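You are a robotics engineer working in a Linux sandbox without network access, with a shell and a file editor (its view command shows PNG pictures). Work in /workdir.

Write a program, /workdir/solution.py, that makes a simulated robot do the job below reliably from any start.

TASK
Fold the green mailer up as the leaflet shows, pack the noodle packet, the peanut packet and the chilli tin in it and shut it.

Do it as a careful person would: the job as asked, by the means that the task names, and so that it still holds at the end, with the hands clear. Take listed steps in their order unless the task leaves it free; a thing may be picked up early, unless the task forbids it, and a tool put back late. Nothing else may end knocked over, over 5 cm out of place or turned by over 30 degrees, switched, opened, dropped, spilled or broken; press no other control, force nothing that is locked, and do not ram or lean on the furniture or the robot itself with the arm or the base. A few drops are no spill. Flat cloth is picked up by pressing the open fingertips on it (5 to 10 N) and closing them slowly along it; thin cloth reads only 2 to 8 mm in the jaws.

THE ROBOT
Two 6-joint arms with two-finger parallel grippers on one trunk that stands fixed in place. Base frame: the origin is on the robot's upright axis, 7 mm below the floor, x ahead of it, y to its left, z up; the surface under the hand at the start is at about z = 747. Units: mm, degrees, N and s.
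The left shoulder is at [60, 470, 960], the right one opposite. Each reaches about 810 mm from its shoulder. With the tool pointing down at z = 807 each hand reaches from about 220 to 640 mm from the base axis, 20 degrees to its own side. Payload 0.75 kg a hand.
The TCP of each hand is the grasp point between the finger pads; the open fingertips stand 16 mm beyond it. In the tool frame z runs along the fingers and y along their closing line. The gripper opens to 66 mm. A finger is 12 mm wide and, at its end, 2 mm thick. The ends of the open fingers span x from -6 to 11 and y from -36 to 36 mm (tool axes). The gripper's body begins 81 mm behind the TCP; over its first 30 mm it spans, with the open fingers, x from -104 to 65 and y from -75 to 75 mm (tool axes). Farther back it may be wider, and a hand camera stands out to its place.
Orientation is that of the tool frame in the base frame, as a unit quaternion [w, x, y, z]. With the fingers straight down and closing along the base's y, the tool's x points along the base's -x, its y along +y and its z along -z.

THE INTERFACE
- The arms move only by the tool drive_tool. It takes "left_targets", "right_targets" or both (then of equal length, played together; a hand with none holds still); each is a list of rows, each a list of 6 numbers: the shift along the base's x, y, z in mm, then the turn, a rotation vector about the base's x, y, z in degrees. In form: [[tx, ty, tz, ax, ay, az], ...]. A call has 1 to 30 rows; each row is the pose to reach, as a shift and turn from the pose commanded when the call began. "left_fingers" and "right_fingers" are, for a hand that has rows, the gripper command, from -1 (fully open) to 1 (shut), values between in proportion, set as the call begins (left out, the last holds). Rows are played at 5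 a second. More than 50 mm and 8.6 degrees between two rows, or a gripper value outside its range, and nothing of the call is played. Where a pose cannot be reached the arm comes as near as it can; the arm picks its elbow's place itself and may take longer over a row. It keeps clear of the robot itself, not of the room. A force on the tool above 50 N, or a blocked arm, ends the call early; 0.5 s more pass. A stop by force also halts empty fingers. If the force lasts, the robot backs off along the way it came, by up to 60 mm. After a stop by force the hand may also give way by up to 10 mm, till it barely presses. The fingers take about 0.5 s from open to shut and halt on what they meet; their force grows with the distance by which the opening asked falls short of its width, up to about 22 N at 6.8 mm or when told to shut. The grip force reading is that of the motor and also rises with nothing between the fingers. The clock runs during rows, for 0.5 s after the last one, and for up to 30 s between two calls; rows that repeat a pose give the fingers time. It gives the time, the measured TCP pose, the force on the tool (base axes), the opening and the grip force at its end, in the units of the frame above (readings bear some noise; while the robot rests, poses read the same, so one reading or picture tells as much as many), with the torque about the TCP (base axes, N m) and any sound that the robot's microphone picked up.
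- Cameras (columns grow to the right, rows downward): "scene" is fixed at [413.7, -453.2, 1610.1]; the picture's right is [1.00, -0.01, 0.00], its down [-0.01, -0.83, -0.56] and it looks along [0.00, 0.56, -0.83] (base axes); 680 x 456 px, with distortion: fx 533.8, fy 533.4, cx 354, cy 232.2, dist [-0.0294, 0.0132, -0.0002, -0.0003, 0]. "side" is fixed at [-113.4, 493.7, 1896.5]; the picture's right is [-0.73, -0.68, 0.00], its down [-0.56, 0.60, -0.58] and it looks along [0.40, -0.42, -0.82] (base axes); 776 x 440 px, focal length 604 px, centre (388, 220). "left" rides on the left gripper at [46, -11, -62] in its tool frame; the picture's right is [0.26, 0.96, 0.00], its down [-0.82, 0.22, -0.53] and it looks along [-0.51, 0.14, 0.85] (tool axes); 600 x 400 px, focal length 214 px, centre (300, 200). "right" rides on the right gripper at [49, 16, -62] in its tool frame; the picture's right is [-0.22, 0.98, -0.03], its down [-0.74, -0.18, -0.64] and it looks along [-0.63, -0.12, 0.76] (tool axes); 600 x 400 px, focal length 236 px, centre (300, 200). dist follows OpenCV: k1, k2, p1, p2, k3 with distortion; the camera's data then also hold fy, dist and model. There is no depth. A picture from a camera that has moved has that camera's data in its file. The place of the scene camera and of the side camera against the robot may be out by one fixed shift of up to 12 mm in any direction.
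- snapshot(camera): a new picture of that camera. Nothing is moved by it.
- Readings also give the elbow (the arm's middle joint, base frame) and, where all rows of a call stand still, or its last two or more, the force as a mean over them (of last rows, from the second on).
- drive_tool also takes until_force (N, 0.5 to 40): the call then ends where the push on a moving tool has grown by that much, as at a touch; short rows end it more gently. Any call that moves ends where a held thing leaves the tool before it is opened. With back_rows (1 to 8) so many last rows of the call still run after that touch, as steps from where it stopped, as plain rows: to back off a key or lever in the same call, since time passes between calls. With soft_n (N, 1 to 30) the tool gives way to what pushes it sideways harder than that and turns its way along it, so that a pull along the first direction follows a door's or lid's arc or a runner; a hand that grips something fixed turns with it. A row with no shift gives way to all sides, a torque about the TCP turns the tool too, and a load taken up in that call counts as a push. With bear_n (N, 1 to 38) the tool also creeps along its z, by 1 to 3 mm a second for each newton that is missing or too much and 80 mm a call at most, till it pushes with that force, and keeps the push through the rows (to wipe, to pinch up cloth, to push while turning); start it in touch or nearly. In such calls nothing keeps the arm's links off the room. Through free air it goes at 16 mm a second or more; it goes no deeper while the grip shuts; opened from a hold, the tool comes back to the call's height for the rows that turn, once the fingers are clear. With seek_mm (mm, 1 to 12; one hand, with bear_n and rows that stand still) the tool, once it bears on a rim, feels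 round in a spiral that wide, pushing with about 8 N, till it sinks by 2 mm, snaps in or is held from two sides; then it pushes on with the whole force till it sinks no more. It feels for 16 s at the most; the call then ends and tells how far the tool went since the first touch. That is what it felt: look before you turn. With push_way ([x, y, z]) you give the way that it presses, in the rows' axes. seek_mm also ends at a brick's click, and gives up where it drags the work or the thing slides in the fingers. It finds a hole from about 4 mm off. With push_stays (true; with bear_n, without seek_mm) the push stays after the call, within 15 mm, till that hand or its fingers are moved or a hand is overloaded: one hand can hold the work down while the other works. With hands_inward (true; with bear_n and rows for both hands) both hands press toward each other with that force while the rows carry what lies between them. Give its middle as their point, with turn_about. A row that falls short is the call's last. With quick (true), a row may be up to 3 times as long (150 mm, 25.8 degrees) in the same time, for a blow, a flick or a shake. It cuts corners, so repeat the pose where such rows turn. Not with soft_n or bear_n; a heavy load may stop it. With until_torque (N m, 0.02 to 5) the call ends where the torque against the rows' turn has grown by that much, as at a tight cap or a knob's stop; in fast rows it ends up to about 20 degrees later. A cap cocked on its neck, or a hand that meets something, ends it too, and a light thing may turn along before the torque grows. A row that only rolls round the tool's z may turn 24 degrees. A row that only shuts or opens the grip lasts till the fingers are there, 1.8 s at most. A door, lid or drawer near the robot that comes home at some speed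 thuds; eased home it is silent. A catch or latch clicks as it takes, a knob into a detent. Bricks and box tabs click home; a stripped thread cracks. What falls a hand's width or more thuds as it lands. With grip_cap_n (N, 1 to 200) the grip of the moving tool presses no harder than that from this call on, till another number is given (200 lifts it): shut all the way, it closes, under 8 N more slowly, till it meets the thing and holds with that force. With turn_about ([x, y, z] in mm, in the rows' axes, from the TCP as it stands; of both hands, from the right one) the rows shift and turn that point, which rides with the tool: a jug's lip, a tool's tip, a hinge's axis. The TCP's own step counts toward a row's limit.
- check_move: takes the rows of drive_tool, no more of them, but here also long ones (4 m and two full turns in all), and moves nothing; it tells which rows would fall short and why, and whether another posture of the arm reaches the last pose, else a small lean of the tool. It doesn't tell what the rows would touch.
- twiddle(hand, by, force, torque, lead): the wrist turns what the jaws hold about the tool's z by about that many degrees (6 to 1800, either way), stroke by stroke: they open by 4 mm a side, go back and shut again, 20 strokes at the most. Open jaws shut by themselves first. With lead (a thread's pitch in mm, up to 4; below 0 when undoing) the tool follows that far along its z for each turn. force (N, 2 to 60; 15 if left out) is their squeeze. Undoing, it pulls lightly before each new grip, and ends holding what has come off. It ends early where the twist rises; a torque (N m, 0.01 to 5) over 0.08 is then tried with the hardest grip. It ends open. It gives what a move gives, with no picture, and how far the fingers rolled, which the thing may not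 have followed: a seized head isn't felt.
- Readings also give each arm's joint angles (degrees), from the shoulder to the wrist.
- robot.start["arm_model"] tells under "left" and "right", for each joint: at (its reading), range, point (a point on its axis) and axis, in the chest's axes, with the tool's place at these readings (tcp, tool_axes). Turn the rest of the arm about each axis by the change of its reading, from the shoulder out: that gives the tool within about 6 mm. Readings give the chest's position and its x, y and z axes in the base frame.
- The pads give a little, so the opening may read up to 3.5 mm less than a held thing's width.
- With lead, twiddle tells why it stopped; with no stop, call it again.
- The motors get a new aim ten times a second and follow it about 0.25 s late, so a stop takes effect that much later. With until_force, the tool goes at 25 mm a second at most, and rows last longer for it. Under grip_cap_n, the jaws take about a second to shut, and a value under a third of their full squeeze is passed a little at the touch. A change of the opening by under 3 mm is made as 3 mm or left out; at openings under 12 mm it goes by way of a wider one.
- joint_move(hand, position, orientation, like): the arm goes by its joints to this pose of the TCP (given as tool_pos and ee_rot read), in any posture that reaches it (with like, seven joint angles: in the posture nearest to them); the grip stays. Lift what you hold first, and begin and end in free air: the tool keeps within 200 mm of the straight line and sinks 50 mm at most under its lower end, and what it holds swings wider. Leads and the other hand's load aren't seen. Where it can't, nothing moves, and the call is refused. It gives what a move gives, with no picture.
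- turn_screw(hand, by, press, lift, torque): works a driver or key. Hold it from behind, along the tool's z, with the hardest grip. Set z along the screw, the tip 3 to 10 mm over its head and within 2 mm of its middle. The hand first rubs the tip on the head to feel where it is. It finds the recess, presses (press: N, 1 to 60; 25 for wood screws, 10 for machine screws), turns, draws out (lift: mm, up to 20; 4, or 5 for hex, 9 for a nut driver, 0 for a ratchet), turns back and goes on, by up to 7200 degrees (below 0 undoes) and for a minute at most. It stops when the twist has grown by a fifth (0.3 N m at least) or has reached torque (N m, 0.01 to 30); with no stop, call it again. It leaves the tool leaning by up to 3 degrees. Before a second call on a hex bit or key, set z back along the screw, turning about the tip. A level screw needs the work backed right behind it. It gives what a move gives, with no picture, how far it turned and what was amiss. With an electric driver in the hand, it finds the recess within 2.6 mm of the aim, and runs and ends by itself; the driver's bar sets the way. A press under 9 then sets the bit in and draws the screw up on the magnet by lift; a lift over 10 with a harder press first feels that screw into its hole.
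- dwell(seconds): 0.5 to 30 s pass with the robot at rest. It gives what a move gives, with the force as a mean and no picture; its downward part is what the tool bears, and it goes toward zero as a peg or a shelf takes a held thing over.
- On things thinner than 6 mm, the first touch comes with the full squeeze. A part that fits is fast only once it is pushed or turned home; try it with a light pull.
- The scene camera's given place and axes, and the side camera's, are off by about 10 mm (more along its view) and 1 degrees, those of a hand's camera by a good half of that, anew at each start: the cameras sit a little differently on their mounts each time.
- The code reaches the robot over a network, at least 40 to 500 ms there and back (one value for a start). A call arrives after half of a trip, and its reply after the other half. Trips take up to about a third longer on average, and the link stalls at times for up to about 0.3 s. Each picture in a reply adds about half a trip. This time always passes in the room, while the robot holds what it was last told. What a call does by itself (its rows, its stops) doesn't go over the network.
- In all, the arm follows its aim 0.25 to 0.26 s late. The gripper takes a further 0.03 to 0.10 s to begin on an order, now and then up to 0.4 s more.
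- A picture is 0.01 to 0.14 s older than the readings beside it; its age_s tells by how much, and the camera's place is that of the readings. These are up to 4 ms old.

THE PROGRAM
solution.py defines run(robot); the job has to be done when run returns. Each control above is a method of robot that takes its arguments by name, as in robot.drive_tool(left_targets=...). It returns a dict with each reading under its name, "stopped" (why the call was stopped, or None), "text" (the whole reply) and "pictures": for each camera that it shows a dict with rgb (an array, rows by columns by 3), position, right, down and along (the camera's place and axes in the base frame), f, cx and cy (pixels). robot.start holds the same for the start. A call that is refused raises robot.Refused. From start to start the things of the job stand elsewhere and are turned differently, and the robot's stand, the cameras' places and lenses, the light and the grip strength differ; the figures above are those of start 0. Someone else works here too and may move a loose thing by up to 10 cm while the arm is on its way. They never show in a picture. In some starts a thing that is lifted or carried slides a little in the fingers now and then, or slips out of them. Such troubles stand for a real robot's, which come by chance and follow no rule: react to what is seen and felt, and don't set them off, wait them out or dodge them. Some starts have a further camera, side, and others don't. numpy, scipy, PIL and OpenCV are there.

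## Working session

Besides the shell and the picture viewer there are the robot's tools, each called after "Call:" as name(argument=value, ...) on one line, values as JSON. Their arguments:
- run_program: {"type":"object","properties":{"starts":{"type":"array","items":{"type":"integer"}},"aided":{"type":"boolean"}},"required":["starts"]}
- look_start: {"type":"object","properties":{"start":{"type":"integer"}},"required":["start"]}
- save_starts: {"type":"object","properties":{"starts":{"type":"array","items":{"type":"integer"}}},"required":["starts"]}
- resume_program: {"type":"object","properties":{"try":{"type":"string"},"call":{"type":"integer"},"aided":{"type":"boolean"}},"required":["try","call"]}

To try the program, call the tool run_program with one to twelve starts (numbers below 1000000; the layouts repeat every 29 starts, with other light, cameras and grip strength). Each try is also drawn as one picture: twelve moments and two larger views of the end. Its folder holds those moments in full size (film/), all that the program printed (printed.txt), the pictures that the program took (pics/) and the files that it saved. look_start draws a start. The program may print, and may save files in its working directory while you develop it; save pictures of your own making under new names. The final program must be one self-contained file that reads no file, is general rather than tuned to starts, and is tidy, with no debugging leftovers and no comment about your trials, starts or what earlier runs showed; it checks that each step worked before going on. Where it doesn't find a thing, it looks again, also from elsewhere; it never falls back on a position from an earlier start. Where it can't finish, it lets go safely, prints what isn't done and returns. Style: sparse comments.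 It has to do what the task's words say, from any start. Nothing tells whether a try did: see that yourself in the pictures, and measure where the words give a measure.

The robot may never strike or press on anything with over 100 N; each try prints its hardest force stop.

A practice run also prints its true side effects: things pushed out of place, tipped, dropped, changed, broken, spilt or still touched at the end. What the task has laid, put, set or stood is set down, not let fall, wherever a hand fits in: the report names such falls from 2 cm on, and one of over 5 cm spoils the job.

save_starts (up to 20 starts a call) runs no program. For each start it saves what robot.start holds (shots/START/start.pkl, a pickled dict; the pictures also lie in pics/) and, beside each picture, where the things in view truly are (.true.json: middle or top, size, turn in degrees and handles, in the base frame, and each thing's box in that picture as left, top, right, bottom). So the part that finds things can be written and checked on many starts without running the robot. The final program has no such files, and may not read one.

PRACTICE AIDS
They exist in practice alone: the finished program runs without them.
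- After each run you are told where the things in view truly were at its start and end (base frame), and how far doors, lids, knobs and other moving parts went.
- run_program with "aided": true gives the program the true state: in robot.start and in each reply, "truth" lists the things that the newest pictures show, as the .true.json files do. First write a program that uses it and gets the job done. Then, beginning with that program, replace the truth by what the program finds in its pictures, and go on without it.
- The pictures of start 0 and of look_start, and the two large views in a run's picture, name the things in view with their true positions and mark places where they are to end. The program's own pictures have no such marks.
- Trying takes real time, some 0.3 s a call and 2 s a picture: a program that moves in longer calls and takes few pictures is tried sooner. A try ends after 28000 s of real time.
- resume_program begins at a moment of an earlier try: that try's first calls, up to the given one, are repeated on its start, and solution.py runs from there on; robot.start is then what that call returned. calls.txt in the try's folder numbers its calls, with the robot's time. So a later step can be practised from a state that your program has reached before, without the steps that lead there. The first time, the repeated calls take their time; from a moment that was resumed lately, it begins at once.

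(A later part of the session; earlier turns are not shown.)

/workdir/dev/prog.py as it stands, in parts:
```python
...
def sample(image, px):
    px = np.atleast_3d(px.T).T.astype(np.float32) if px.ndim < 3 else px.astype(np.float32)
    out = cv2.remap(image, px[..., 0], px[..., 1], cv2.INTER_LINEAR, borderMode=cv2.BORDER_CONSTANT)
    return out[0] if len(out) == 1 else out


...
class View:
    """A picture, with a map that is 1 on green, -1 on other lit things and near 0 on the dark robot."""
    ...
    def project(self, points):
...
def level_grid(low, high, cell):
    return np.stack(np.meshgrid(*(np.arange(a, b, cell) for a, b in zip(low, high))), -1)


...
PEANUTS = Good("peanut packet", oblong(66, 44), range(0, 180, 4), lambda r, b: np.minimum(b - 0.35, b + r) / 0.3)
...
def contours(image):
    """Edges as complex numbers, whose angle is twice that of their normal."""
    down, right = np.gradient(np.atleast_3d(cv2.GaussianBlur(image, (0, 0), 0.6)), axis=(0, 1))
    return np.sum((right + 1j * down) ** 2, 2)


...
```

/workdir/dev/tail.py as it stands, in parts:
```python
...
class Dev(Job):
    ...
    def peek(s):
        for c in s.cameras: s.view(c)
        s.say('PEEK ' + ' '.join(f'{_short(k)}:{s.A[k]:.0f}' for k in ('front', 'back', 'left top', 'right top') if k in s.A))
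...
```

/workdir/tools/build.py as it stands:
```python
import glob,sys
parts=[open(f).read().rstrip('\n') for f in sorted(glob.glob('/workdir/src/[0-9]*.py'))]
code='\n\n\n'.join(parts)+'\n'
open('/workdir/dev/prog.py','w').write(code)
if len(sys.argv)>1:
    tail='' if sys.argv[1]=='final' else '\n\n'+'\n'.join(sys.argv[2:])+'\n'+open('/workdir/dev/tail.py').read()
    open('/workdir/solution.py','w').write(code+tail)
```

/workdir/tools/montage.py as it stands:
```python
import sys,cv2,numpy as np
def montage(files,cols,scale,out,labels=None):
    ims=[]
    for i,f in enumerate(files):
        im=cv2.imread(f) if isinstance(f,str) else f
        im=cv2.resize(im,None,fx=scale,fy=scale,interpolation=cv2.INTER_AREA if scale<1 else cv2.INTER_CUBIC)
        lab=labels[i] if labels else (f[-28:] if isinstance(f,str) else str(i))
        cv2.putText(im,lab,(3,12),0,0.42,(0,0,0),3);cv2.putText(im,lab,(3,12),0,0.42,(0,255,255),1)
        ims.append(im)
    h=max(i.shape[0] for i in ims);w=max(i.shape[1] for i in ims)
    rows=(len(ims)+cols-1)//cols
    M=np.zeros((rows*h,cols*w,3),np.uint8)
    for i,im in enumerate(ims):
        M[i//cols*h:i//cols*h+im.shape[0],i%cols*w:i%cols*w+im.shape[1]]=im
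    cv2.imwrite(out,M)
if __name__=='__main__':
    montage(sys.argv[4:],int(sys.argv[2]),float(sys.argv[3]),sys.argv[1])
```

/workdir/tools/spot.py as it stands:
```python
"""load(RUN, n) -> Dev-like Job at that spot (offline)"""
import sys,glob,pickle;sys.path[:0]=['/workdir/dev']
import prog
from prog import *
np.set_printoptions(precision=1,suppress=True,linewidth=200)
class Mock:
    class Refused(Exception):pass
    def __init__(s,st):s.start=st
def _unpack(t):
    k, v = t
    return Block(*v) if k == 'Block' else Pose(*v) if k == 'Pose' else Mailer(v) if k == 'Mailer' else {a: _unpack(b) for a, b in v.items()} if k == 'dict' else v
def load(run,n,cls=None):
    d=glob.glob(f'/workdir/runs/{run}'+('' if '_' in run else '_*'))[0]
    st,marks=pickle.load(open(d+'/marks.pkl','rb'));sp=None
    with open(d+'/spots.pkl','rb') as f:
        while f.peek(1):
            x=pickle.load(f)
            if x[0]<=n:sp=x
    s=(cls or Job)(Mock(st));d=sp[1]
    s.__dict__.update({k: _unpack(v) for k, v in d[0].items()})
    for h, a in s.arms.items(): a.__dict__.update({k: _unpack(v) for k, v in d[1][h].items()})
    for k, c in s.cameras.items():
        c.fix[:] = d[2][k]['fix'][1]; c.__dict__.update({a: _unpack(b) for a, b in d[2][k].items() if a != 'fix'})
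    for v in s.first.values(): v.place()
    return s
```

View /workdir/runs/131_start12/film.png

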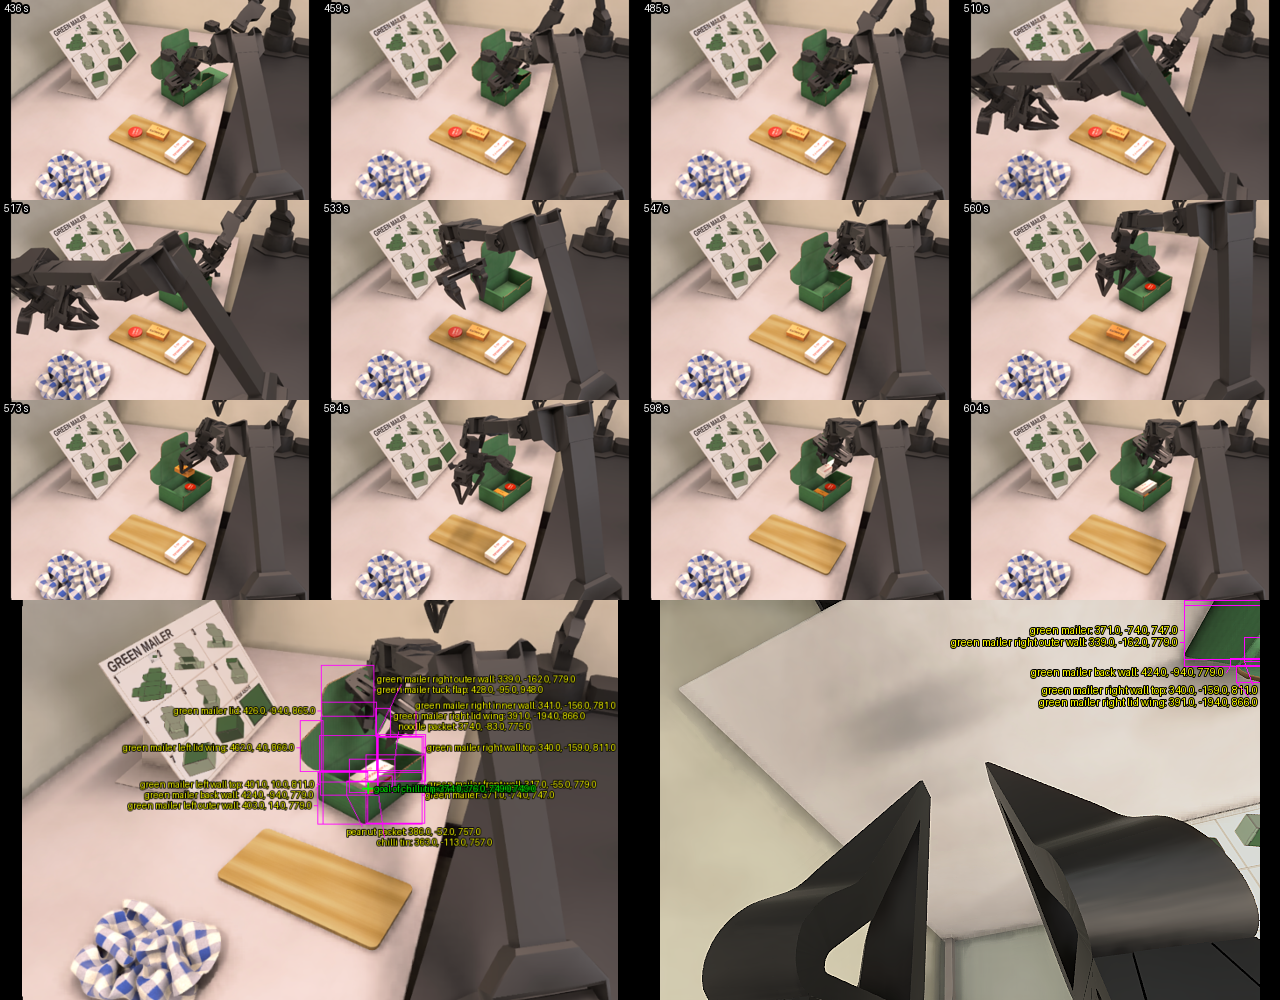

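```bash
cd /workdir; cat runs/131_start12/log.txt | cut -c1-150 | sed 's/ packet//g'; tail -1 runs/131_start12/calls.txt | cut -c1-200; cat /tmp/dry.txt
```

```text
#353 492s STEP 6 packing the goods
#354 494s   go1 l(-156,267,183) e(0,-1,0) L(0,0,-1) w28 back=88
#355 494s spot chilli (451,211,763) 1.46 err(-5,-1,-0,78)
#355 494s spot peanut (487,219,763) 0.50 err(98,35,-0,-87)
#355 494s spot noodle (299,225,763) 1.26 err(-2,-1,-1,0)
#356 498s   go1 l(-147,291,157) e(0,0,-1) L(0,0,-0) w28
#357 498s spot chilli (453,211,763) 1.40 err(-3,-1,-0,78)
#357 498s spot peanut (387,189,763) 0.46 err(-2,5,-0,5)
#357 498s spot noodle (299,225,763) 1.21 err(-2,-1,-1,0)
#358 502s   go1 l(-78,44,158) e(-1,0,-0) L(-2,2,1) w28 front=89
#359 502s spot chilli (434,139,763) 0.18 err(-22,-73,-0,78)
#359 502s spot peanut (422,147,763) 0.36 err(33,-37,-0,-11)
#359 502s spot noodle (280,-45,755) 0.44 err(-21,-271,-10,15)
#360 506s   go1 l(-57,145,162) e(0,1,0) L(0,0,-0) w28
#361 506s spot chilli (290,197,763) 0.23 err(-166,-15,-0,78)
#361 506s spot peanut (474,139,763) 0.44 err(85,-45,-0,-3)
#361 506s spot noodle (300,227,763) 1.20 err(-1,1,-1,0)
#362 510s   go1 l(-65,481,192) e(0,1,-0) L(0,-1,-0) w28
#363 510s spot chilli (456,213,763) 1.38 err(-1,2,-0,78)
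#363 510s spot peanut (388,183,763) 1.11 err(-2,0,-0,1)
#363 510s spot noodle (302,233,763) 1.00 err(0,8,-1,-3)
#363 510s PLACE (371,-70,748,-18)
#364 515s   r(-23,-62,26) e(4,-3,-1) L(0,4,-2) w8 M=372,-77,748,-21,0
#365 517s   r(-1,-91,27) e(-1,2,0) L(0,0,-12) w8 M=371,-75,747,-21,0
#369 517s look (375,-72,748,-20) d(4,-2,0,-1) err(0,1,0,1)
#370 519s   r(-3,-90,27) e(1,0,0) L(0,1,-1) w8
#371 521s   r(-28,-127,109) e(-1,2,0) L(-1,-3,3) w28
#374 528s   go3 r(93,-358,213) e(0,0,1) L(1,1,-2) w28
#375 529s   l(-73,448,192) e(-1,0,-0) L(0,0,-0) w66
#376 530s   go1 l(-81,264,147) e(-1,-1,-1) L(1,0,-0) w66
#377 530s spot chilli (455,211,763) 1.33 err(-1,-1,-0,78)
#377 530s spot peanut (389,183,763) 0.81 err(0,-1,-0,1)
#377 530s spot noodle (299,225,763) 1.23 err(-2,-1,-1,0)
#380 530s look (375,-74,748,-21) d(0,-2,0,-1) err(0,-1,0,-1)
#381 536s   go1 l(-26,296,89) e(0,1,0) L(-4,0,2) w66
#382 536s spot chilli (455,213,763) 1.26 err(-2,1,-0,78)
#383 538s   l(-28,297,36) e(-1,0,0) L(-2,0,1) w61
#384 540s   l(-27,297,14) e(0,0,0) L(-3,1,0) w61
#385 542s   l(-27,296,13) e(0,0,-1) L(3,-1,-1) w45
#386 544s   l(-28,296,88) e(-1,0,-1) L(-4,1,3) w45 chilli tin=452,212,838,-79,1
#388 547s   go2 l(-4,-27,119) e(-1,0,1) L(1,0,0) w45 chilli tin=358,-98,869,-97,15
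#391 547s look (375,-74,748,-20) d(0,0,0,1) err(0,-1,0,-1)
#392 548s   l(-4,-27,118) e(-1,0,0) L(-1,1,1) w45
#393 551s   l(6,-37,17) e(1,1,2) L(5,-5,-5) w45 chilli tin=364,-111,767,-96,15
#394 552s   l(5,-38,14) e(0,0,-1) L(-6,6,5) w55 chilli tin=364,-113,757,-96,0
#395 554s   l(-4,-27,116) e(-1,-1,-2) L(-1,1,2) w55
#396 555s   l(-4,-26,115) e(0,2,-1) L(-5,4,2) w66
#397 557s   go1 l(-54,246,164) e(1,1,0) L(0,0,-1) w66
#398 557s spot peanut (387,183,763) 1.21 err(-2,-1,-0,1)
#398 557s spot noodle (297,227,763) 1.24 err(-4,1,-1,0)
#402 557s look (375,-74,748,-20) d(0,0,0,0) err(0,-1,0,-1)
#403 562s   go1 l(-76,246,89) e(1,1,1) L(4,-2,-7) w66
#404 562s spot peanut (387,183,763) 0.88 err(-2,0,-0,1)
#405 564s   l(-78,246,36) e(-1,0,0) L(2,-1,-4) w57
#406 565s   l(-79,246,13) e(-1,0,-0) L(3,-1,-4) w57
#407 568s   l(-77,245,13) e(0,-1,-1) L(-1,1,7) w41
#408 570s   l(-78,247,88) e(-1,1,-1) L(-3,1,1) w41 peanut=385,184,838,-4,0
#410 573s   go2 l(-3,19,119) e(-1,1,1) L(4,-3,-1) w41 peanut=376,-56,869,-20,2
#413 573s look (375,-74,748,-20) d(0,0,0,0) err(0,-1,0,-1)
#414 574s   l(-1,19,119) e(1,0,1) L(0,-1,-3) w41 peanut=378,-57,869,-20,3
#415 577s   l(6,26,14) e(0,-1,2) L(0,0,1) w41 peanut=386,-53,763,-20,3
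#416 578s   l(8,25,14) e(2,-2,2) L(0,0,-1) w51 peanut=386,-53,757,-20,0
#417 580s   l(-2,20,116) e(0,1,-2) L(-1,1,1) w51
#418 581s   l(-3,19,114) e(0,-1,-1) L(-1,1,2) w66
#419 582s   go1 l(-45,263,145) e(1,1,-0) L(0,-1,-1) w66
#420 582s spot noodle (297,225,763) 1.26 err(-4,-1,-1,0)
#423 582s look (375,-74,748,-20) d(0,0,0,-0) err(0,-1,0,-1)
#424 586s   go1 l(-178,252,90) e(0,-1,1) L(2,-1,-4) w66
#425 586s spot noodle (300,224,763) 1.02 err(-1,-2,-1,0)
#426 588s   l(-176,252,35) e(-1,0,-1) L(2,-1,-2) w56
#427 590s   l(-176,253,12) e(-1,0,-1) L(1,-1,1) w56
#428 592s   l(-175,253,14) e(0,0,1) L(-3,1,3) w40
#429 594s   l(-176,253,88) e(-1,1,-1) L(1,-1,0) w40 noodle=296,224,838,72,0
#431 598s   go2 l(-5,-2,118) e(-1,1,0) L(6,-5,-3) w40 noodle=365,-75,868,69,16
#434 598s look (375,-74,748,-20) d(0,0,0,0) err(0,-1,0,-1)
#435 599s   l(-3,-2,117) e(1,1,-1) L(0,-1,0) w40 noodle=367,-75,866,70,16
#436 602s   l(6,-7,38) e(2,-3,5) L(-3,3,-0) w40 noodle=373,-83,788,69,17
#437 603s   l(4,-4,34) e(0,0,1) L(0,0,-0) w50 noodle=375,-84,775,69,0
#438 604s   l(-4,-2,116) e(0,1,-2) L(0,0,1) w50
PRINT marks 0:0 1:48 2:97 3:145 4:272 5:313 6:353 7:438 sim 604 real 184
431 604.3 s drive_tool
0 / - - / 10>390,-101,-5 / - - - - - - - - 10>391,-114,-4 / - / - / 10>380,-56,-13 [c l1 t-0] [p l2 t-1] [n l-2 t-0] / - 10>376,-56,-9 - - - / - / | 581s 97h cpu38
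1 / - - / 10>383,-157,0 / - - - - - 10>424,-191,13 - - - / 10>329,-142,-16 / 10>342,-143,-10 / 10>367,-67,-14 [c l1 t-0] [p l4 t-0] [n l-2 t-0] / - - - - - / - / | 630s 121h cpu58
2 / - - / 10>386,-76,-0 / - - - - - 10>401,-113,8 - - - / 10>391,-92,3 / - / 10>373,-45,-6 [c l0 t0] [p l-0 t0] [n l-2 t-0] / - - - - - / - / | 595s 102h cpu41
3 / 1>328,-158,-18 - / 10>380,-162,-2 / - - - - - 10>427,-171,17 - - - / 10>368,-116,-12 / - / 10>369,-58,-15 [c l0 t0] [p l0 t-0] [n l-2 t-0] / - 10>364,-58,-9 - - - / - / | 584s 95h cpu40
4 / 4>292,-233,-6 10>349,-238,7 / 10>381,-240,8 / 10>356,-243,12 - - - - 10>304,-268,0(0:j13 0:nood5) 10>404,-239,10(0:j15) 10>303,-290,18 10>370,-251,8 / 10>341,-147,-11(card:boar-7) / - / 10>373,-116,-42(2:j13) [c l1 t-0] [p l2 t-0] [n l0 t0] / 10>378,-122,-42 10>375,-107,-5 - - - / - / | 665s 100h cpu64
5 / 1>349,-218,11 - / 10>384,-226,13 / - - - - - 10>341,-251,5 10>370,-231,-1 10>377,-249,34 10>383,-233,12 / 10>305,-150,5(0:plat4 card:boar-4) / 10>336,-145,-2 / 10>372,-106,-37 [c l0 t1] [p l2 t0] [n l-1 t-0] / - 10>352,-99,-10 - - - / - / | 599s 94h cpu45
6 / - - / 10>400,-135,-1 / - - - - - - - 10>387,-152,9 - / 10>368,-109,2 / - / 10>364,-60,-9 [c l-0 t-0] [p l6 t-3] [n l-1 t-0] / - - - - - / - / | 583s 97h cpu40
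7 / 1>316,-117,-4 - / 10>384,-129,-1 / - - - - - 10>421,-177,15 - - - / 10>352,-120,-8 / - / 10>366,-60,-14 [c l1 t-0] [p l-0 t0] [n l-3 t-0] / - - - - - / - / | 593s 97h cpu42
8 / 7>387,-258,6(1:j1-6) 10>391,-262,4 / 10>460,-253,25(1:j13) <folding the front: the right hand does not reach [ 600. -375.  893.]> 4.1>445,-158,59(card:boar-1) / 0.1>445,-158,59(0:far-72 card:boar-1) <folding the right back ear: the right hand does not reach [ 518. -200.> 0.1>445,-158,59(0:far-72 card:boar-1) <folding the right back ear: the right hand does not reach [ 518. -200.> 0.1>445,-158,59(0:far-72 card:boar-1) <folding the right back ear: the right hand does not reach [ 518. -200.> 0.1>445,-158,59(0:far-72 card:boar-1) <folding the right back ear: the right hand does not reach [ 518. -200.> STUCK folding the ears in: the right back ear does not stay folded | 343s 78h cpu83
9 / - - / 10>384,-166,-3 / - - - - - 10>413,-172,13 - - - / 10>329,-129,-9 / - / 10>364,-56,-11 [c l-1 t-0] [p l3 t-0] [n l-1 t-0] / - - - - - / - / | 631s 124h cpu59
10 / - 10>386,-133,-4 / - / - - - - - 10>447,-151,23 - - - / 10>362,-104,3 / - / 10>367,-49,-4 [c l1 t0] [p l-0 t0] [n l-3 t0] / - - - - - / - / | 597s 102h cpu53
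11 / 1>364,-155,1 - / 10>382,-160,-2 / - - - - - - - 10>374,-150,6 - / 10>357,-118,-0 / - / 10>364,-59,-6 [c l-6 t0] [p l-0 t-0] [n l0 t0] / - - - - - / - / | 631s 119h cpu55
12 / - - / 10>381,-131,1 / - - - - - - - 10>380,-145,5 - / 10>367,-110,1 / - / 10>370,-56,-5 [c l2 t-0] [p l2 t-0] [n l-3 t0] / - - - - - / - / | 570s 94h cpu38
```

```bash
cd /workdir; cat tools/looks.py | head -40; cat > /tmp/g6.py <<'E'
import sys;sys.path.insert(0,'/workdir/tools')
from spot import *
def views(run):
    d=glob.glob(f'/workdir/runs/{run}'+('' if '_' in run else '_*'))[0]
    with open(d+'/views.pkl','rb') as f:
        while f.peek(1):yield pickle.load(f)
def mk(j,r):
    for h,a in j.arms.items():a.q=r['q'][h]
    for k,c in j.cameras.items():c.fix[:]=r['fix'][k]
    return View(j.cameras[r['name']],dict(r['data'],rgb=cv2.imdecode(r['data']['rgb'],1)))
if __name__=='__main__':
  j=load('131',360);T=[]
  for r in views('131'):
    if r['n'] in(355,357,377):
        v=mk(j,r);g=np.insert(level_grid((230,110),(530,300),2),2,772,2);px=v.project(g)
        e=contours(sample(np.log(v.rgb+20),px));e=abs(e)/(abs(e)+.001);t=PEANUTS.tint(*sample(v.chroma,px).T).T.clip(-1,1)
        T.append(np.hstack([sample(v.rgb,px)[...,::-1],np.dstack([e*255]*3),np.dstack([t*127+127]*3)]))
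  cv2.imwrite('view/a.png',cv2.resize(np.vstack(T),None,fx=2,fy=2))
E
python3 /tmp/g6.py
```

```text
"""offline look benchmark: looks(RUN) yields (n, job, views-dict, truth)"""
import os;os.environ['OMP_NUM_THREADS']=os.environ['OPENBLAS_NUM_THREADS']='1'
import sys;sys.path.insert(0,'/workdir/tools')
from spot import *
cv2.setNumThreads(1)
class Off(Job):
    def snapshot(s,name):
        if name not in s.pics:raise Stuck('needs '+name)
        d=dict(s.pics[name]['data']);d['rgb']=cv2.imdecode(d['rgb'],1);return d
def groups(run):
    d=glob.glob(f'/workdir/runs/{run}'+('' if '_' in run else '_*'))[0];G=[]
    with open(d+'/views.pkl','rb') as f:
        while f.peek(1):
            v=pickle.load(f)
            if G and v['n']==G[-1][-1]['n']+1 and v['name'] not in [x['name'] for x in G[-1]]:G[-1].append(v)
            else:G.append([v])
    return [g for g in G if g[0]['name']=='scene' and g[0]['state'] is not None and g[-1]['M'] is not None]
def setup(j,g):
    v=g[-1];j.pics={x['name']:x for x in g}
    for h,a in j.arms.items():a.q=v['q'][h];a.width=v['w'][h]
    for k,c in j.cameras.items():c.fix[:]=v['fix'][k]
    j.mailer=Mailer(g[0]['state']);t=Mailer(g[0]['state']);t.state[[0,1,3]]=(v['M'][:4]+j.bias)[[0,1,3]]
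    for k,a in v['A'].items():t[k]=a
    return t[ WARN:0@1.728] global loadsave.cpp:1063 imwrite_ Unsupported depth image for selected encoder is fallbacked to CV_8U.
```

View /workdir/view/a.png

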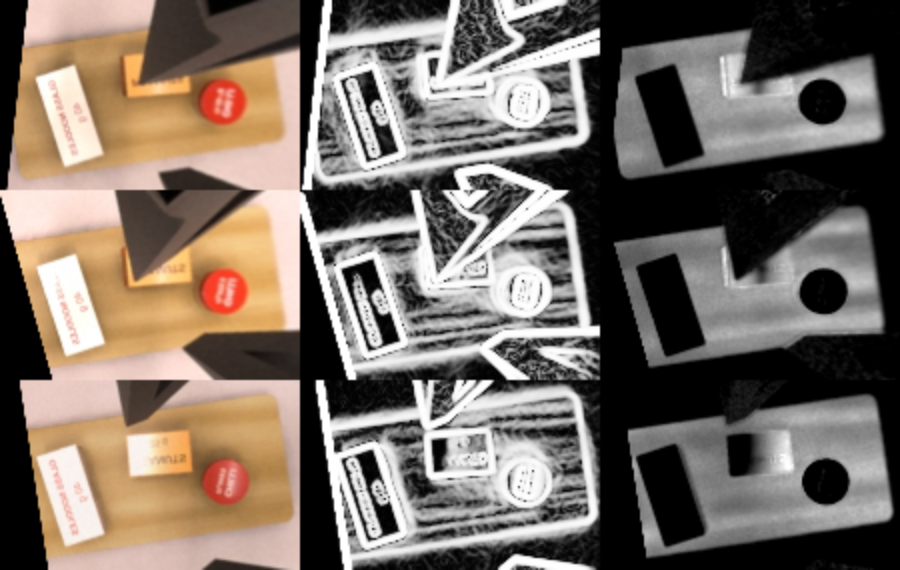

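```bash
cd /workdir; python3 tools/build.py dev "RESUME=('131',7)"
```

```text
(no output)
```

Call:
resume_program(try="131_start12", call=431, aided=true)

```text
start 12: the program ran to its end; ended at 669 s after 40 calls; force stops 0; side effects: kit box right side is still touched; kit box right inner is still touched; picture: runs/132_start12/film.png
truly, at the start (base frame, mm): green mailer middle [331.0, -129.0, 747.0], turned -90.0 degrees; noodle packet middle [297.0, 224.0, 764.0], turned 72.0 degrees; green mailer inside top [335.0, -129.0, 749.0], turned -90.0 degrees; peanut packet middle [385.0, 182.0, 763.0], turned -5.0 degrees; chilli tin middle [452.0, 210.0, 763.0], turned -78.0 degrees; green mailer front wall middle [243.0, -129.0, 747.0], turned to 0.0 degrees (shut 90.0, open 0.0); green mailer back wall middle [419.0, -128.0, 747.0], turned to -0.0 degrees (shut 90.0, open 0.0); small goods board middle [379.0, 206.0, 750.0], turned -99.0 degrees; green mailer left outer wall middle [330.0, -4.0, 747.0], turned to -0.0 degrees (shut 90.0, open 0.0); green mailer left front ear middle [244.0, -14.0, 747.0], turned to -0.0 degrees (shut 90.0, open 0.0); green mailer left back ear middle [417.0, -13.0, 747.0], turned to 0.0 degrees (shut 90.0, open 0.0); green mailer left wall top middle [330.0, 31.0, 747.0], turned to 0.0 degrees (shut 90.0, open 0.0); green mailer right outer wall middle [331.0, -254.0, 747.0], turned to -0.0 degrees (shut 90.0, open 0.0); green mailer right front ear middle [245.0, -244.0, 747.0], turned to -0.0 degrees (shut 90.0, open 0.0); green mailer right back ear middle [418.0, -243.0, 747.0], turned to 0.0 degrees (shut 90.0, open 0.0); green mailer left inner wall middle [330.0, 66.0, 747.0], turned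 to 0.0 degrees (shut 90.0, open 0.0)
truly, at the end (base frame, mm): green mailer middle [355.0, -74.0, 748.0], turned -95.0 degrees; noodle packet middle [361.0, -81.0, 775.0], turned 83.0 degrees; green mailer inside top [359.0, -74.0, 749.0], turned -95.0 degrees; peanut packet middle [364.0, -48.0, 757.0], turned -5.0 degrees; chilli tin middle [357.0, -113.0, 757.0], turned -81.0 degrees; green mailer right wall top middle [346.0, -164.0, 811.0], turned to 82.3 degrees (shut 90.0, open 0.0); green mailer right inner wall middle [347.0, -161.0, 780.0], turned to 98.1 degrees (shut 90.0, open 0.0); green mailer right outer wall middle [346.0, -167.0, 779.0], turned to 89.7 degrees (shut 90.0, open 0.0); green mailer right front ear middle [315.0, -161.0, 778.0], turned to 89.5 degrees (shut 90.0, open 0.0); green mailer right lid wing middle [393.0, -183.0, 865.0], turned to -1.9 degrees (shut 90.0, open 0.0); green mailer front wall middle [298.0, -69.0, 779.0], turned to 89.5 degrees (shut 90.0, open 0.0); green mailer back wall middle [410.0, -79.0, 779.0], turned to 91.1 degrees (shut 90.0, open 0.0); green mailer tuck flap middle [390.0, -77.0, 947.0], turned to -1.2 degrees (shut 90.0, open 0.0); green mailer lid middle [402.0, -78.0, 865.0], turned to 7.2 degrees (shut 90.0, open 0.0); green mailer left inner wall middle [363.0, 12.0, 780.0], turned to 97.3 degrees (shut 90.0, open 0.0); green mailer left wall top middle [363.0, 16.0, 811.0], turned to 82.0 degrees (shut 90.0, open 0.0)
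truly, parts that move: green mailer front wall turns from 90 (shut) to 0 (open) degrees: 0 at the start, 0 to 89.5 on the way, 89.5 at the end; green mailer back wall turns from 90 (shut) to 0 (open) degrees: -0 at the start, -0 to 91.2 on the way, 91.1 at the end; green mailer left outer wall turns from 90 (shut) to 0 (open) degrees: -0 at the start, -0 to 89.6 on the way, 89.6 at the end; green mailer left front ear turns from 90 (shut) to 0 (open) degrees: -0 at the start, -0 to -0 on the way, -0 at the end; green mailer left back ear turns from 90 (shut) to 0 (open) degrees: 0 at the start, 0 to 0 on the way, 0 at the end; green mailer left wall top turns from 90 (shut) to 0 (open) degrees: 0 at the start, 0 to 82 on the way, 82 at the end; green mailer right outer wall turns from 90 (shut) to 0 (open) degrees: -0 at the start, -0 to 90.3 on the way, 89.7 at the end; green mailer right front ear turns from 90 (shut) to 0 (open) degrees: -0 at the start, -0 to 89.9 on the way, 89.5 at the end
STUCK step 7: the mailer does not look as it should
marks 0:0 1:48 2:97 3:145 4:272 5:313 6:353 7:438 sim 668 real 162
```

```bash
cd /workdir; cat runs/132_start12/log.txt | cut -c1-130 | sed 's/ packet//g'; tail -n +14 /tmp/dry.txt | sed -E 's/\[. l-?[0-9] t-?[0-9]\] //g; s/- //g' | cut -c1-520
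```

```text
#438 604s STEP 7 folding the lid's flaps
#438 604s CREASE left wing
#439 608s ! refused
#440 610s   go2 r(-34,-102,104) e(1,-2,-1) L(-1,-1,2) w28
#442 610s look (375,-73,748,-20) d(0,1,0,0) err(0,-1,0,-0)
#443 612s   r(2,-91,45) e(0,-1,-0) L(0,0,-1) w28
#444 614s   r(2,-90,45) e(0,0,-0) L(0,-1,-0) w8
#445 615s   r(2,-90,45) e(0,0,0) L(0,0,-19) w8
#447 615s look (375,-74,748,-20) d(0,-1,0,-0) err(1,-1,0,-0)
#447 615s PLACE (368,-73,748,-10)
#448 618s   r(12,-90,45) e(0,-1,-0) L(2,4,-1) w8 M=365,-76,748,-10,0 noodle=370,-84,776,78,0 peanut=376,-51,758,-10,
#449 620s   r(3,-91,45) e(0,-1,-0) L(0,0,-19) w8
#451 620s look (369,-75,748,-10) d(1,-2,0,-1) err(0,0,-1,-0)
#454 625s   go3 l(80,160,123) e(-4,-5,1) L(1,1,-1) w50
#455 630s   l(40,78,126) e(18,15,4) L(-5,-1,-0) w0 lid=15 Lwing=24 peanut=374,-51,758,-9,0
#456 633s   l(48,130,130) e(0,0,1) L(2,-2,-0) w0 M=362,-76,748,-9,0 back=91 lid=6 Lwing=16 noodle=367,-84,775,80,0 peanut p
#457 635s   l(62,69,133) e(13,14,4) L(1,-6,-2) w40 lid=13 Lwing=23 peanut=372,-51,759,-8,1
#458 638s   l(57,55,130) e(0,0,1) L(-2,2,-0) w0 lid=7 Lwing=18 peanut=372,-51,757,-9,0
#459 639s   l(48,140,128) e(1,0,-1) L(-1,1,-0) w44 M=359,-75,748,-7,0 noodle=364,-82,775,82,0 peanut=368,-49,757,-7,
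#461 644s   go2 l(-109,99,286) e(1,1,-0) L(0,-1,0) w44
#464 644s look (363,-74,748,-7) d(-6,1,0,3) err(0,0,-1,-1) Lwing:33/16
#466 649s   go2 l(83,165,123) e(-1,0,1) L(0,0,1) w44 Lwing=15
#467 654s   l(39,77,126) e(17,14,4) L(-2,-4,0) w0 lid=17 Lwing=24
#468 656s   l(46,130,130) e(-2,0,1) L(0,0,-2) w0 M=356,-74,748,-6,0 lid=7 Lwing=17 noodle=362,-82,775,83,0 peanut=36
#469 659s   l(63,68,132) e(14,13,3) L(-1,-4,-2) w40 lid=14 Lwing=23 noodle=363,-83,777,83,1 peanut=366,-49,759,-6,1
#470 661s   l(56,55,130) e(-1,0,1) L(2,-2,-3) w0 lid=8 Lwing=19 noodle=363,-83,775,82,0 peanut=366,-49,757,-6,0
#471 663s   l(47,140,130) e(1,0,1) L(0,0,-3) w44 M=354,-74,748,-5,0 noodle=361,-81,775,84,0 peanut=363,-48,757,-5,0 
#473 668s   go2 l(-41,16,271) e(-2,-1,-0) L(3,-4,-1) w44 Linner=97
PRINT STUCK step 7: the mailer does not look as it should
PRINT marks 0:0 1:48 2:97 3:145 4:272 5:313 6:353 7:438 sim 668 real 162
13 / 2>393,-189,-3 / 10>426,-187,10 / 10>371,-227,9 10>365,-212,-1 10>404,-216,19 / 10>354,-164,-6(0:j1-1 card:boar3) / 10>363,-105,-6 / 10>402,-65,-32 / 10>382,-56,-8 / / | 627s 106h cpu54
14 / / 10>382,-168,0 / 10>380,-155,9 / 10>357,-113,1 / / 10>371,-56,-10 / / / | 565s 90h cpu31
15 / -(card:boar5) -(card:boar5) / 10>403,-150,-6 / 10>410,-186,12 / 10>357,-137,-27(card:boar4) / 10>366,-127,-13 / 10>371,-61,-16 / 10>365,-56,-10 / / | 586s 94h cpu40
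16 / 1>327,-211,8 10>382,-217,4 / / 10>318,-240,11 10>402,-220,9 10>329,-243,23 10>347,-236,1 / 10>321,-206,-15(0:j1-9) / 10>316,-102,-5 / 10>374,-100,-35 / 10>383,-97,-4 / / | 625s 106h cpu61
17 / / 10>392,-154,3 / 10>428,-188,21 / 10>362,-143,-24(card:boar5) / 10>370,-135,-16 / 10>381,-67,-25 / 10>362,-56,-11 / / | 572s 87h cpu34
18 / 4>266,-177,-14(1:plat4) 10>295,-192,-4 / 10>378,-186,-2 / 10>313,-183,14 10>331,-200,11 10>387,-207,5 10>383,-215,14 10>384,-211,12 / 10>301,-170,-10 / 10>304,-150,-4 / 10>378,-64,-22 / 10>366,-61,-9 / / | 744s 141h cpu84
19 / 2>307,-142,-8 / 10>379,-156,0 / 10>369,-146,8 / 10>364,-109,-2 / / 10>368,-57,-14 / 10>369,-53,-9 / / | 590s 92h cpu44
20 / / 10>380,-44,2 / 10>382,-65,0 / / / / / 10>370,-74,-3 / | 589s 104h cpu40
21 / 1>390,-199,5 / 10>429,-195,9 / 10>393,-216,10 10>442,-188,25 10>417,-193,38 10>423,-193,22 / 10>363,-184,-5(0:j1-9 card:boar2) / 10>367,-83,-6 / 10>378,-68,-13 / 10>376,-70,-7 / / | 608s 101h cpu48
22 / 4>298,-192,-7 10>379,-191,-1 / / 10>329,-216,18 10>380,-212,3 10>359,-212,23 10>376,-216,10 / 10>316,-169,-15(0:j15 card:boar5) / 10>325,-127,-7 / 10>381,-65,-24 / 10>363,-59,-9 / / | 620s 101h cpu51
23 / 1>382,-192,-10 10>401,-201,2 / / 10>372,-224,26 10>405,-200,10 10>382,-216,33 10>401,-194,16 / 10>330,-174,-10(0:j1-0) / 10>346,-114,-9 / 10>388,-76,-38 / 10>359,-61,-10 / / | 631s 110h cpu61
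24 / / 10>382,-189,-1 / 10>410,-185,12 / 10>325,-124,1 / / 10>364,-49,-7 / / / | 630s 122h cpu57
25 / 2>297,-132,-4 / 10>378,-136,-2 / / 10>359,-116,-1 / / 10>367,-66,-14 / / / | 588s 101h cpu35
26 / 1>319,-85,4 / 10>379,-88,-1 / 10>433,-137,18 / 10>399,-99,-7 / / 10>384,-54,-16 / 10>373,-51,-9 / / | 583s 91h cpu40
27 / 1>330,-194,-4 / 10>382,-184,-1 / 10>443,-160,23 / 10>344,-119,-2 / / 10>370,-62,-15 / 10>364,-55,-11 / / | 589s 100h cpu47
```

```bash
cd /workdir; cat tools/views.py; ls runs/132_start12/film runs/132_start12/pics | tr '\n' ' '; cat dev/shut_ok.py | head -60
```

```text
"""access to the pictures and states that a dev run kept"""
import os;os.environ['OMP_NUM_THREADS']=os.environ['OPENBLAS_NUM_THREADS']='1'
import sys,pickle,glob;sys.path[:0]=['/workdir/tools','/workdir/dev']
from prog import *
from montage import montage
np.set_printoptions(precision=1,suppress=True,linewidth=200)
class Mock:
    class Refused(Exception):pass
    def __init__(s,st):s.start=st
def folder(run):return glob.glob(f'/workdir/runs/{run}'+('' if '_' in run else '_*'))[0]
def records(run):
    out=[]
    with open(folder(run)+'/views.pkl','rb') as f:
        try:
            while 1:out.append(pickle.load(f))
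        except EOFError:return out
def unpack(t):
    k,v=t
    return Block(*v) if k=='Block' else Pose(*v) if k=='Pose' else Mailer(v) if k=='Mailer' else {a:unpack(b) for a,b in v.items()} if k=='dict' else v
def job(run,mark=None,cls=Job):
    st,marks=pickle.load(open(folder(run)+'/marks.pkl','rb'));j=cls(Mock(st));d=marks[max(marks) if mark is None else mark][1]
    j.__dict__.update({k:unpack(v) for k,v in d[0].items()})
    for h,a in j.arms.items():a.__dict__.update({k:unpack(v) for k,v in d[1][h].items()})
    for k,c in j.cameras.items():c.fix[:]=d[2][k]['fix'][1];c.cast=d[2][k]['cast'][1];j.first[k].place()
    return j
def view(j,r):
    for h,a in j.arms.items():a.q=r['q'][h];a.width=r['w'][h];a.rest()
    for k,c in j.cameras.items():c.fix[:]=r['fix'][k]
    if r['state'] is not None:j.mailer=Mailer(r['state'])
    return View(j.cameras[r['name']],{**r['data'],'rgb':cv2.imdecode(r['data']['rgb'],1)})
def draw(v,m=None,crop=0,k=1):
    im=cv2.resize(v.rgb[...,::-1].astype(np.uint8),None,fx=k,fy=k)
    if m is not None:
        R,t=m.frames()
        for i,p in enumerate(PANELS.values()):cv2.polylines(im,[np.round(8*((v.project(p.outline@R[i].T+t[i])+.5)*k-.5)).astype(np.int32)],True,(255,0,255),1,cv2.LINE_AA,3)
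        if crop:c=(v.project(m.state[:3]+60*Z)*k).astype(int);im=cv2.copyMakeBorder(im,*[crop*2]*4,0)[c[1]+crop:c[1]+3*crop,c[0]+crop:c[0]+3*crop]
    return im.copy()
if __name__=='__main__':
    j=job(sys.argv[1]);N=[int(a) for a in sys.argv[2:]];rs=[r for r in records(sys.argv[1]) if r['n'] in N]
    montage([draw(view(j,r),j.mailer,170*(r['name'] not in SIGN)) if r['name'] not in SIGN else cv2.resize(draw(view(j,r),j.mailer),(340,227),interpolation=cv2.INTER_AREA) for r in rs],min(4,len(rs)),1,'/workdir/view/a.png',[f"{r['n']} {r['name']}" for r in rs])
runs/132_start12/film: 00_492s.png 01_519s.png 02_547s.png 03_577s.png 04_610s.png 05_610s.png 06_610s.png 07_615s.png 08_620s.png 09_644s.png 10_668s.png 11_669s.png  runs/132_start12/pics: 489_scene.json 489_scene.png 490_side.json 490_side.png 494_scene.json 494_scene.png 495_side.json 495_side.png 498_scene.json 498_scene.png 499_side.json 499_side.png 510_scene.json 510_scene.png 511_side.json 511_side.png 512_left.json 512_left.png 522_scene.json 522_scene.png 523_side.json 523_side.png 524_left.json 524_left.png 525_right.json 525_right.png import sys; sys.path.insert(0,'/workdir/dev')
from fold import *
def run(robot):
    b=Lab(robot);F=b.F;h='right';g='left';R=[h];G=[g];b.back_to('093',219);b.show=('lid','tuck');a=b.arms[h];o=b.arms[g];b.snap('scene');b.locate();r0=59
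    def L(lam,tau,gap=0,w=58,d=39):
        p,R_=tuck_frame(lam,tau);return F(*(p+R_@[1.6+gap,0,d]),rot(V,16)@ori(90,18,0),w/2)
    def P(lam,tilt=None,D=0,r=75,w=42):
        return F(56.5-r*s(lam)+1.6*c(lam),0,63+r*c(lam)+1.6*s(lam),rot(V,-(lam-28 if tilt is None else tilt))@ori(90,np.interp(lam,(12,50),(18,0)),0),-w/2,f=(0,0,-D))
    b.move({h:[F(30,-170,190,ori(90,50,0)),F(40,-80,235,ori(90,25,0)),L(0,r0,gap=15)]},grips={h:58});b.dy[h]=29;b.rep('over',R)
    for S in([(0,r0),(5,76),(10,92)],[(12,105),(12,114)]):
        b.move({h:[L(*k) for k in S]},step=10);b.rep(str(np.round(S[-1])),R)
    b.move({h:[L(12,115,w=42)]*3},grips={h:42});b.dy[h]=-21;b.rep('grip',R)
    for S in([20,30,40],[50,58],[68]):b.move({h:[P(k) for k in S]},step=10);b.rep(str(S[-1]),R)
    b.move({h:[P(70,25),P(76,10),P(84,0)]},step=8);b.rep('84',R)
    b.move({h:[P(90,0,D) for D in(0,4,8,12,12,12)]},step=6);b.rep('90',R)
    b.move({h:[P(84,-15),F(-50,0,160,ori(90,0,0)),F(-50,-160,160,ori(90,0,0))]},step=15);b.snap('side');b.rep('off',R)
    b.take(robot.dwell(seconds=30));b.snap('side');b.rep('later',[])
    b.save()
```

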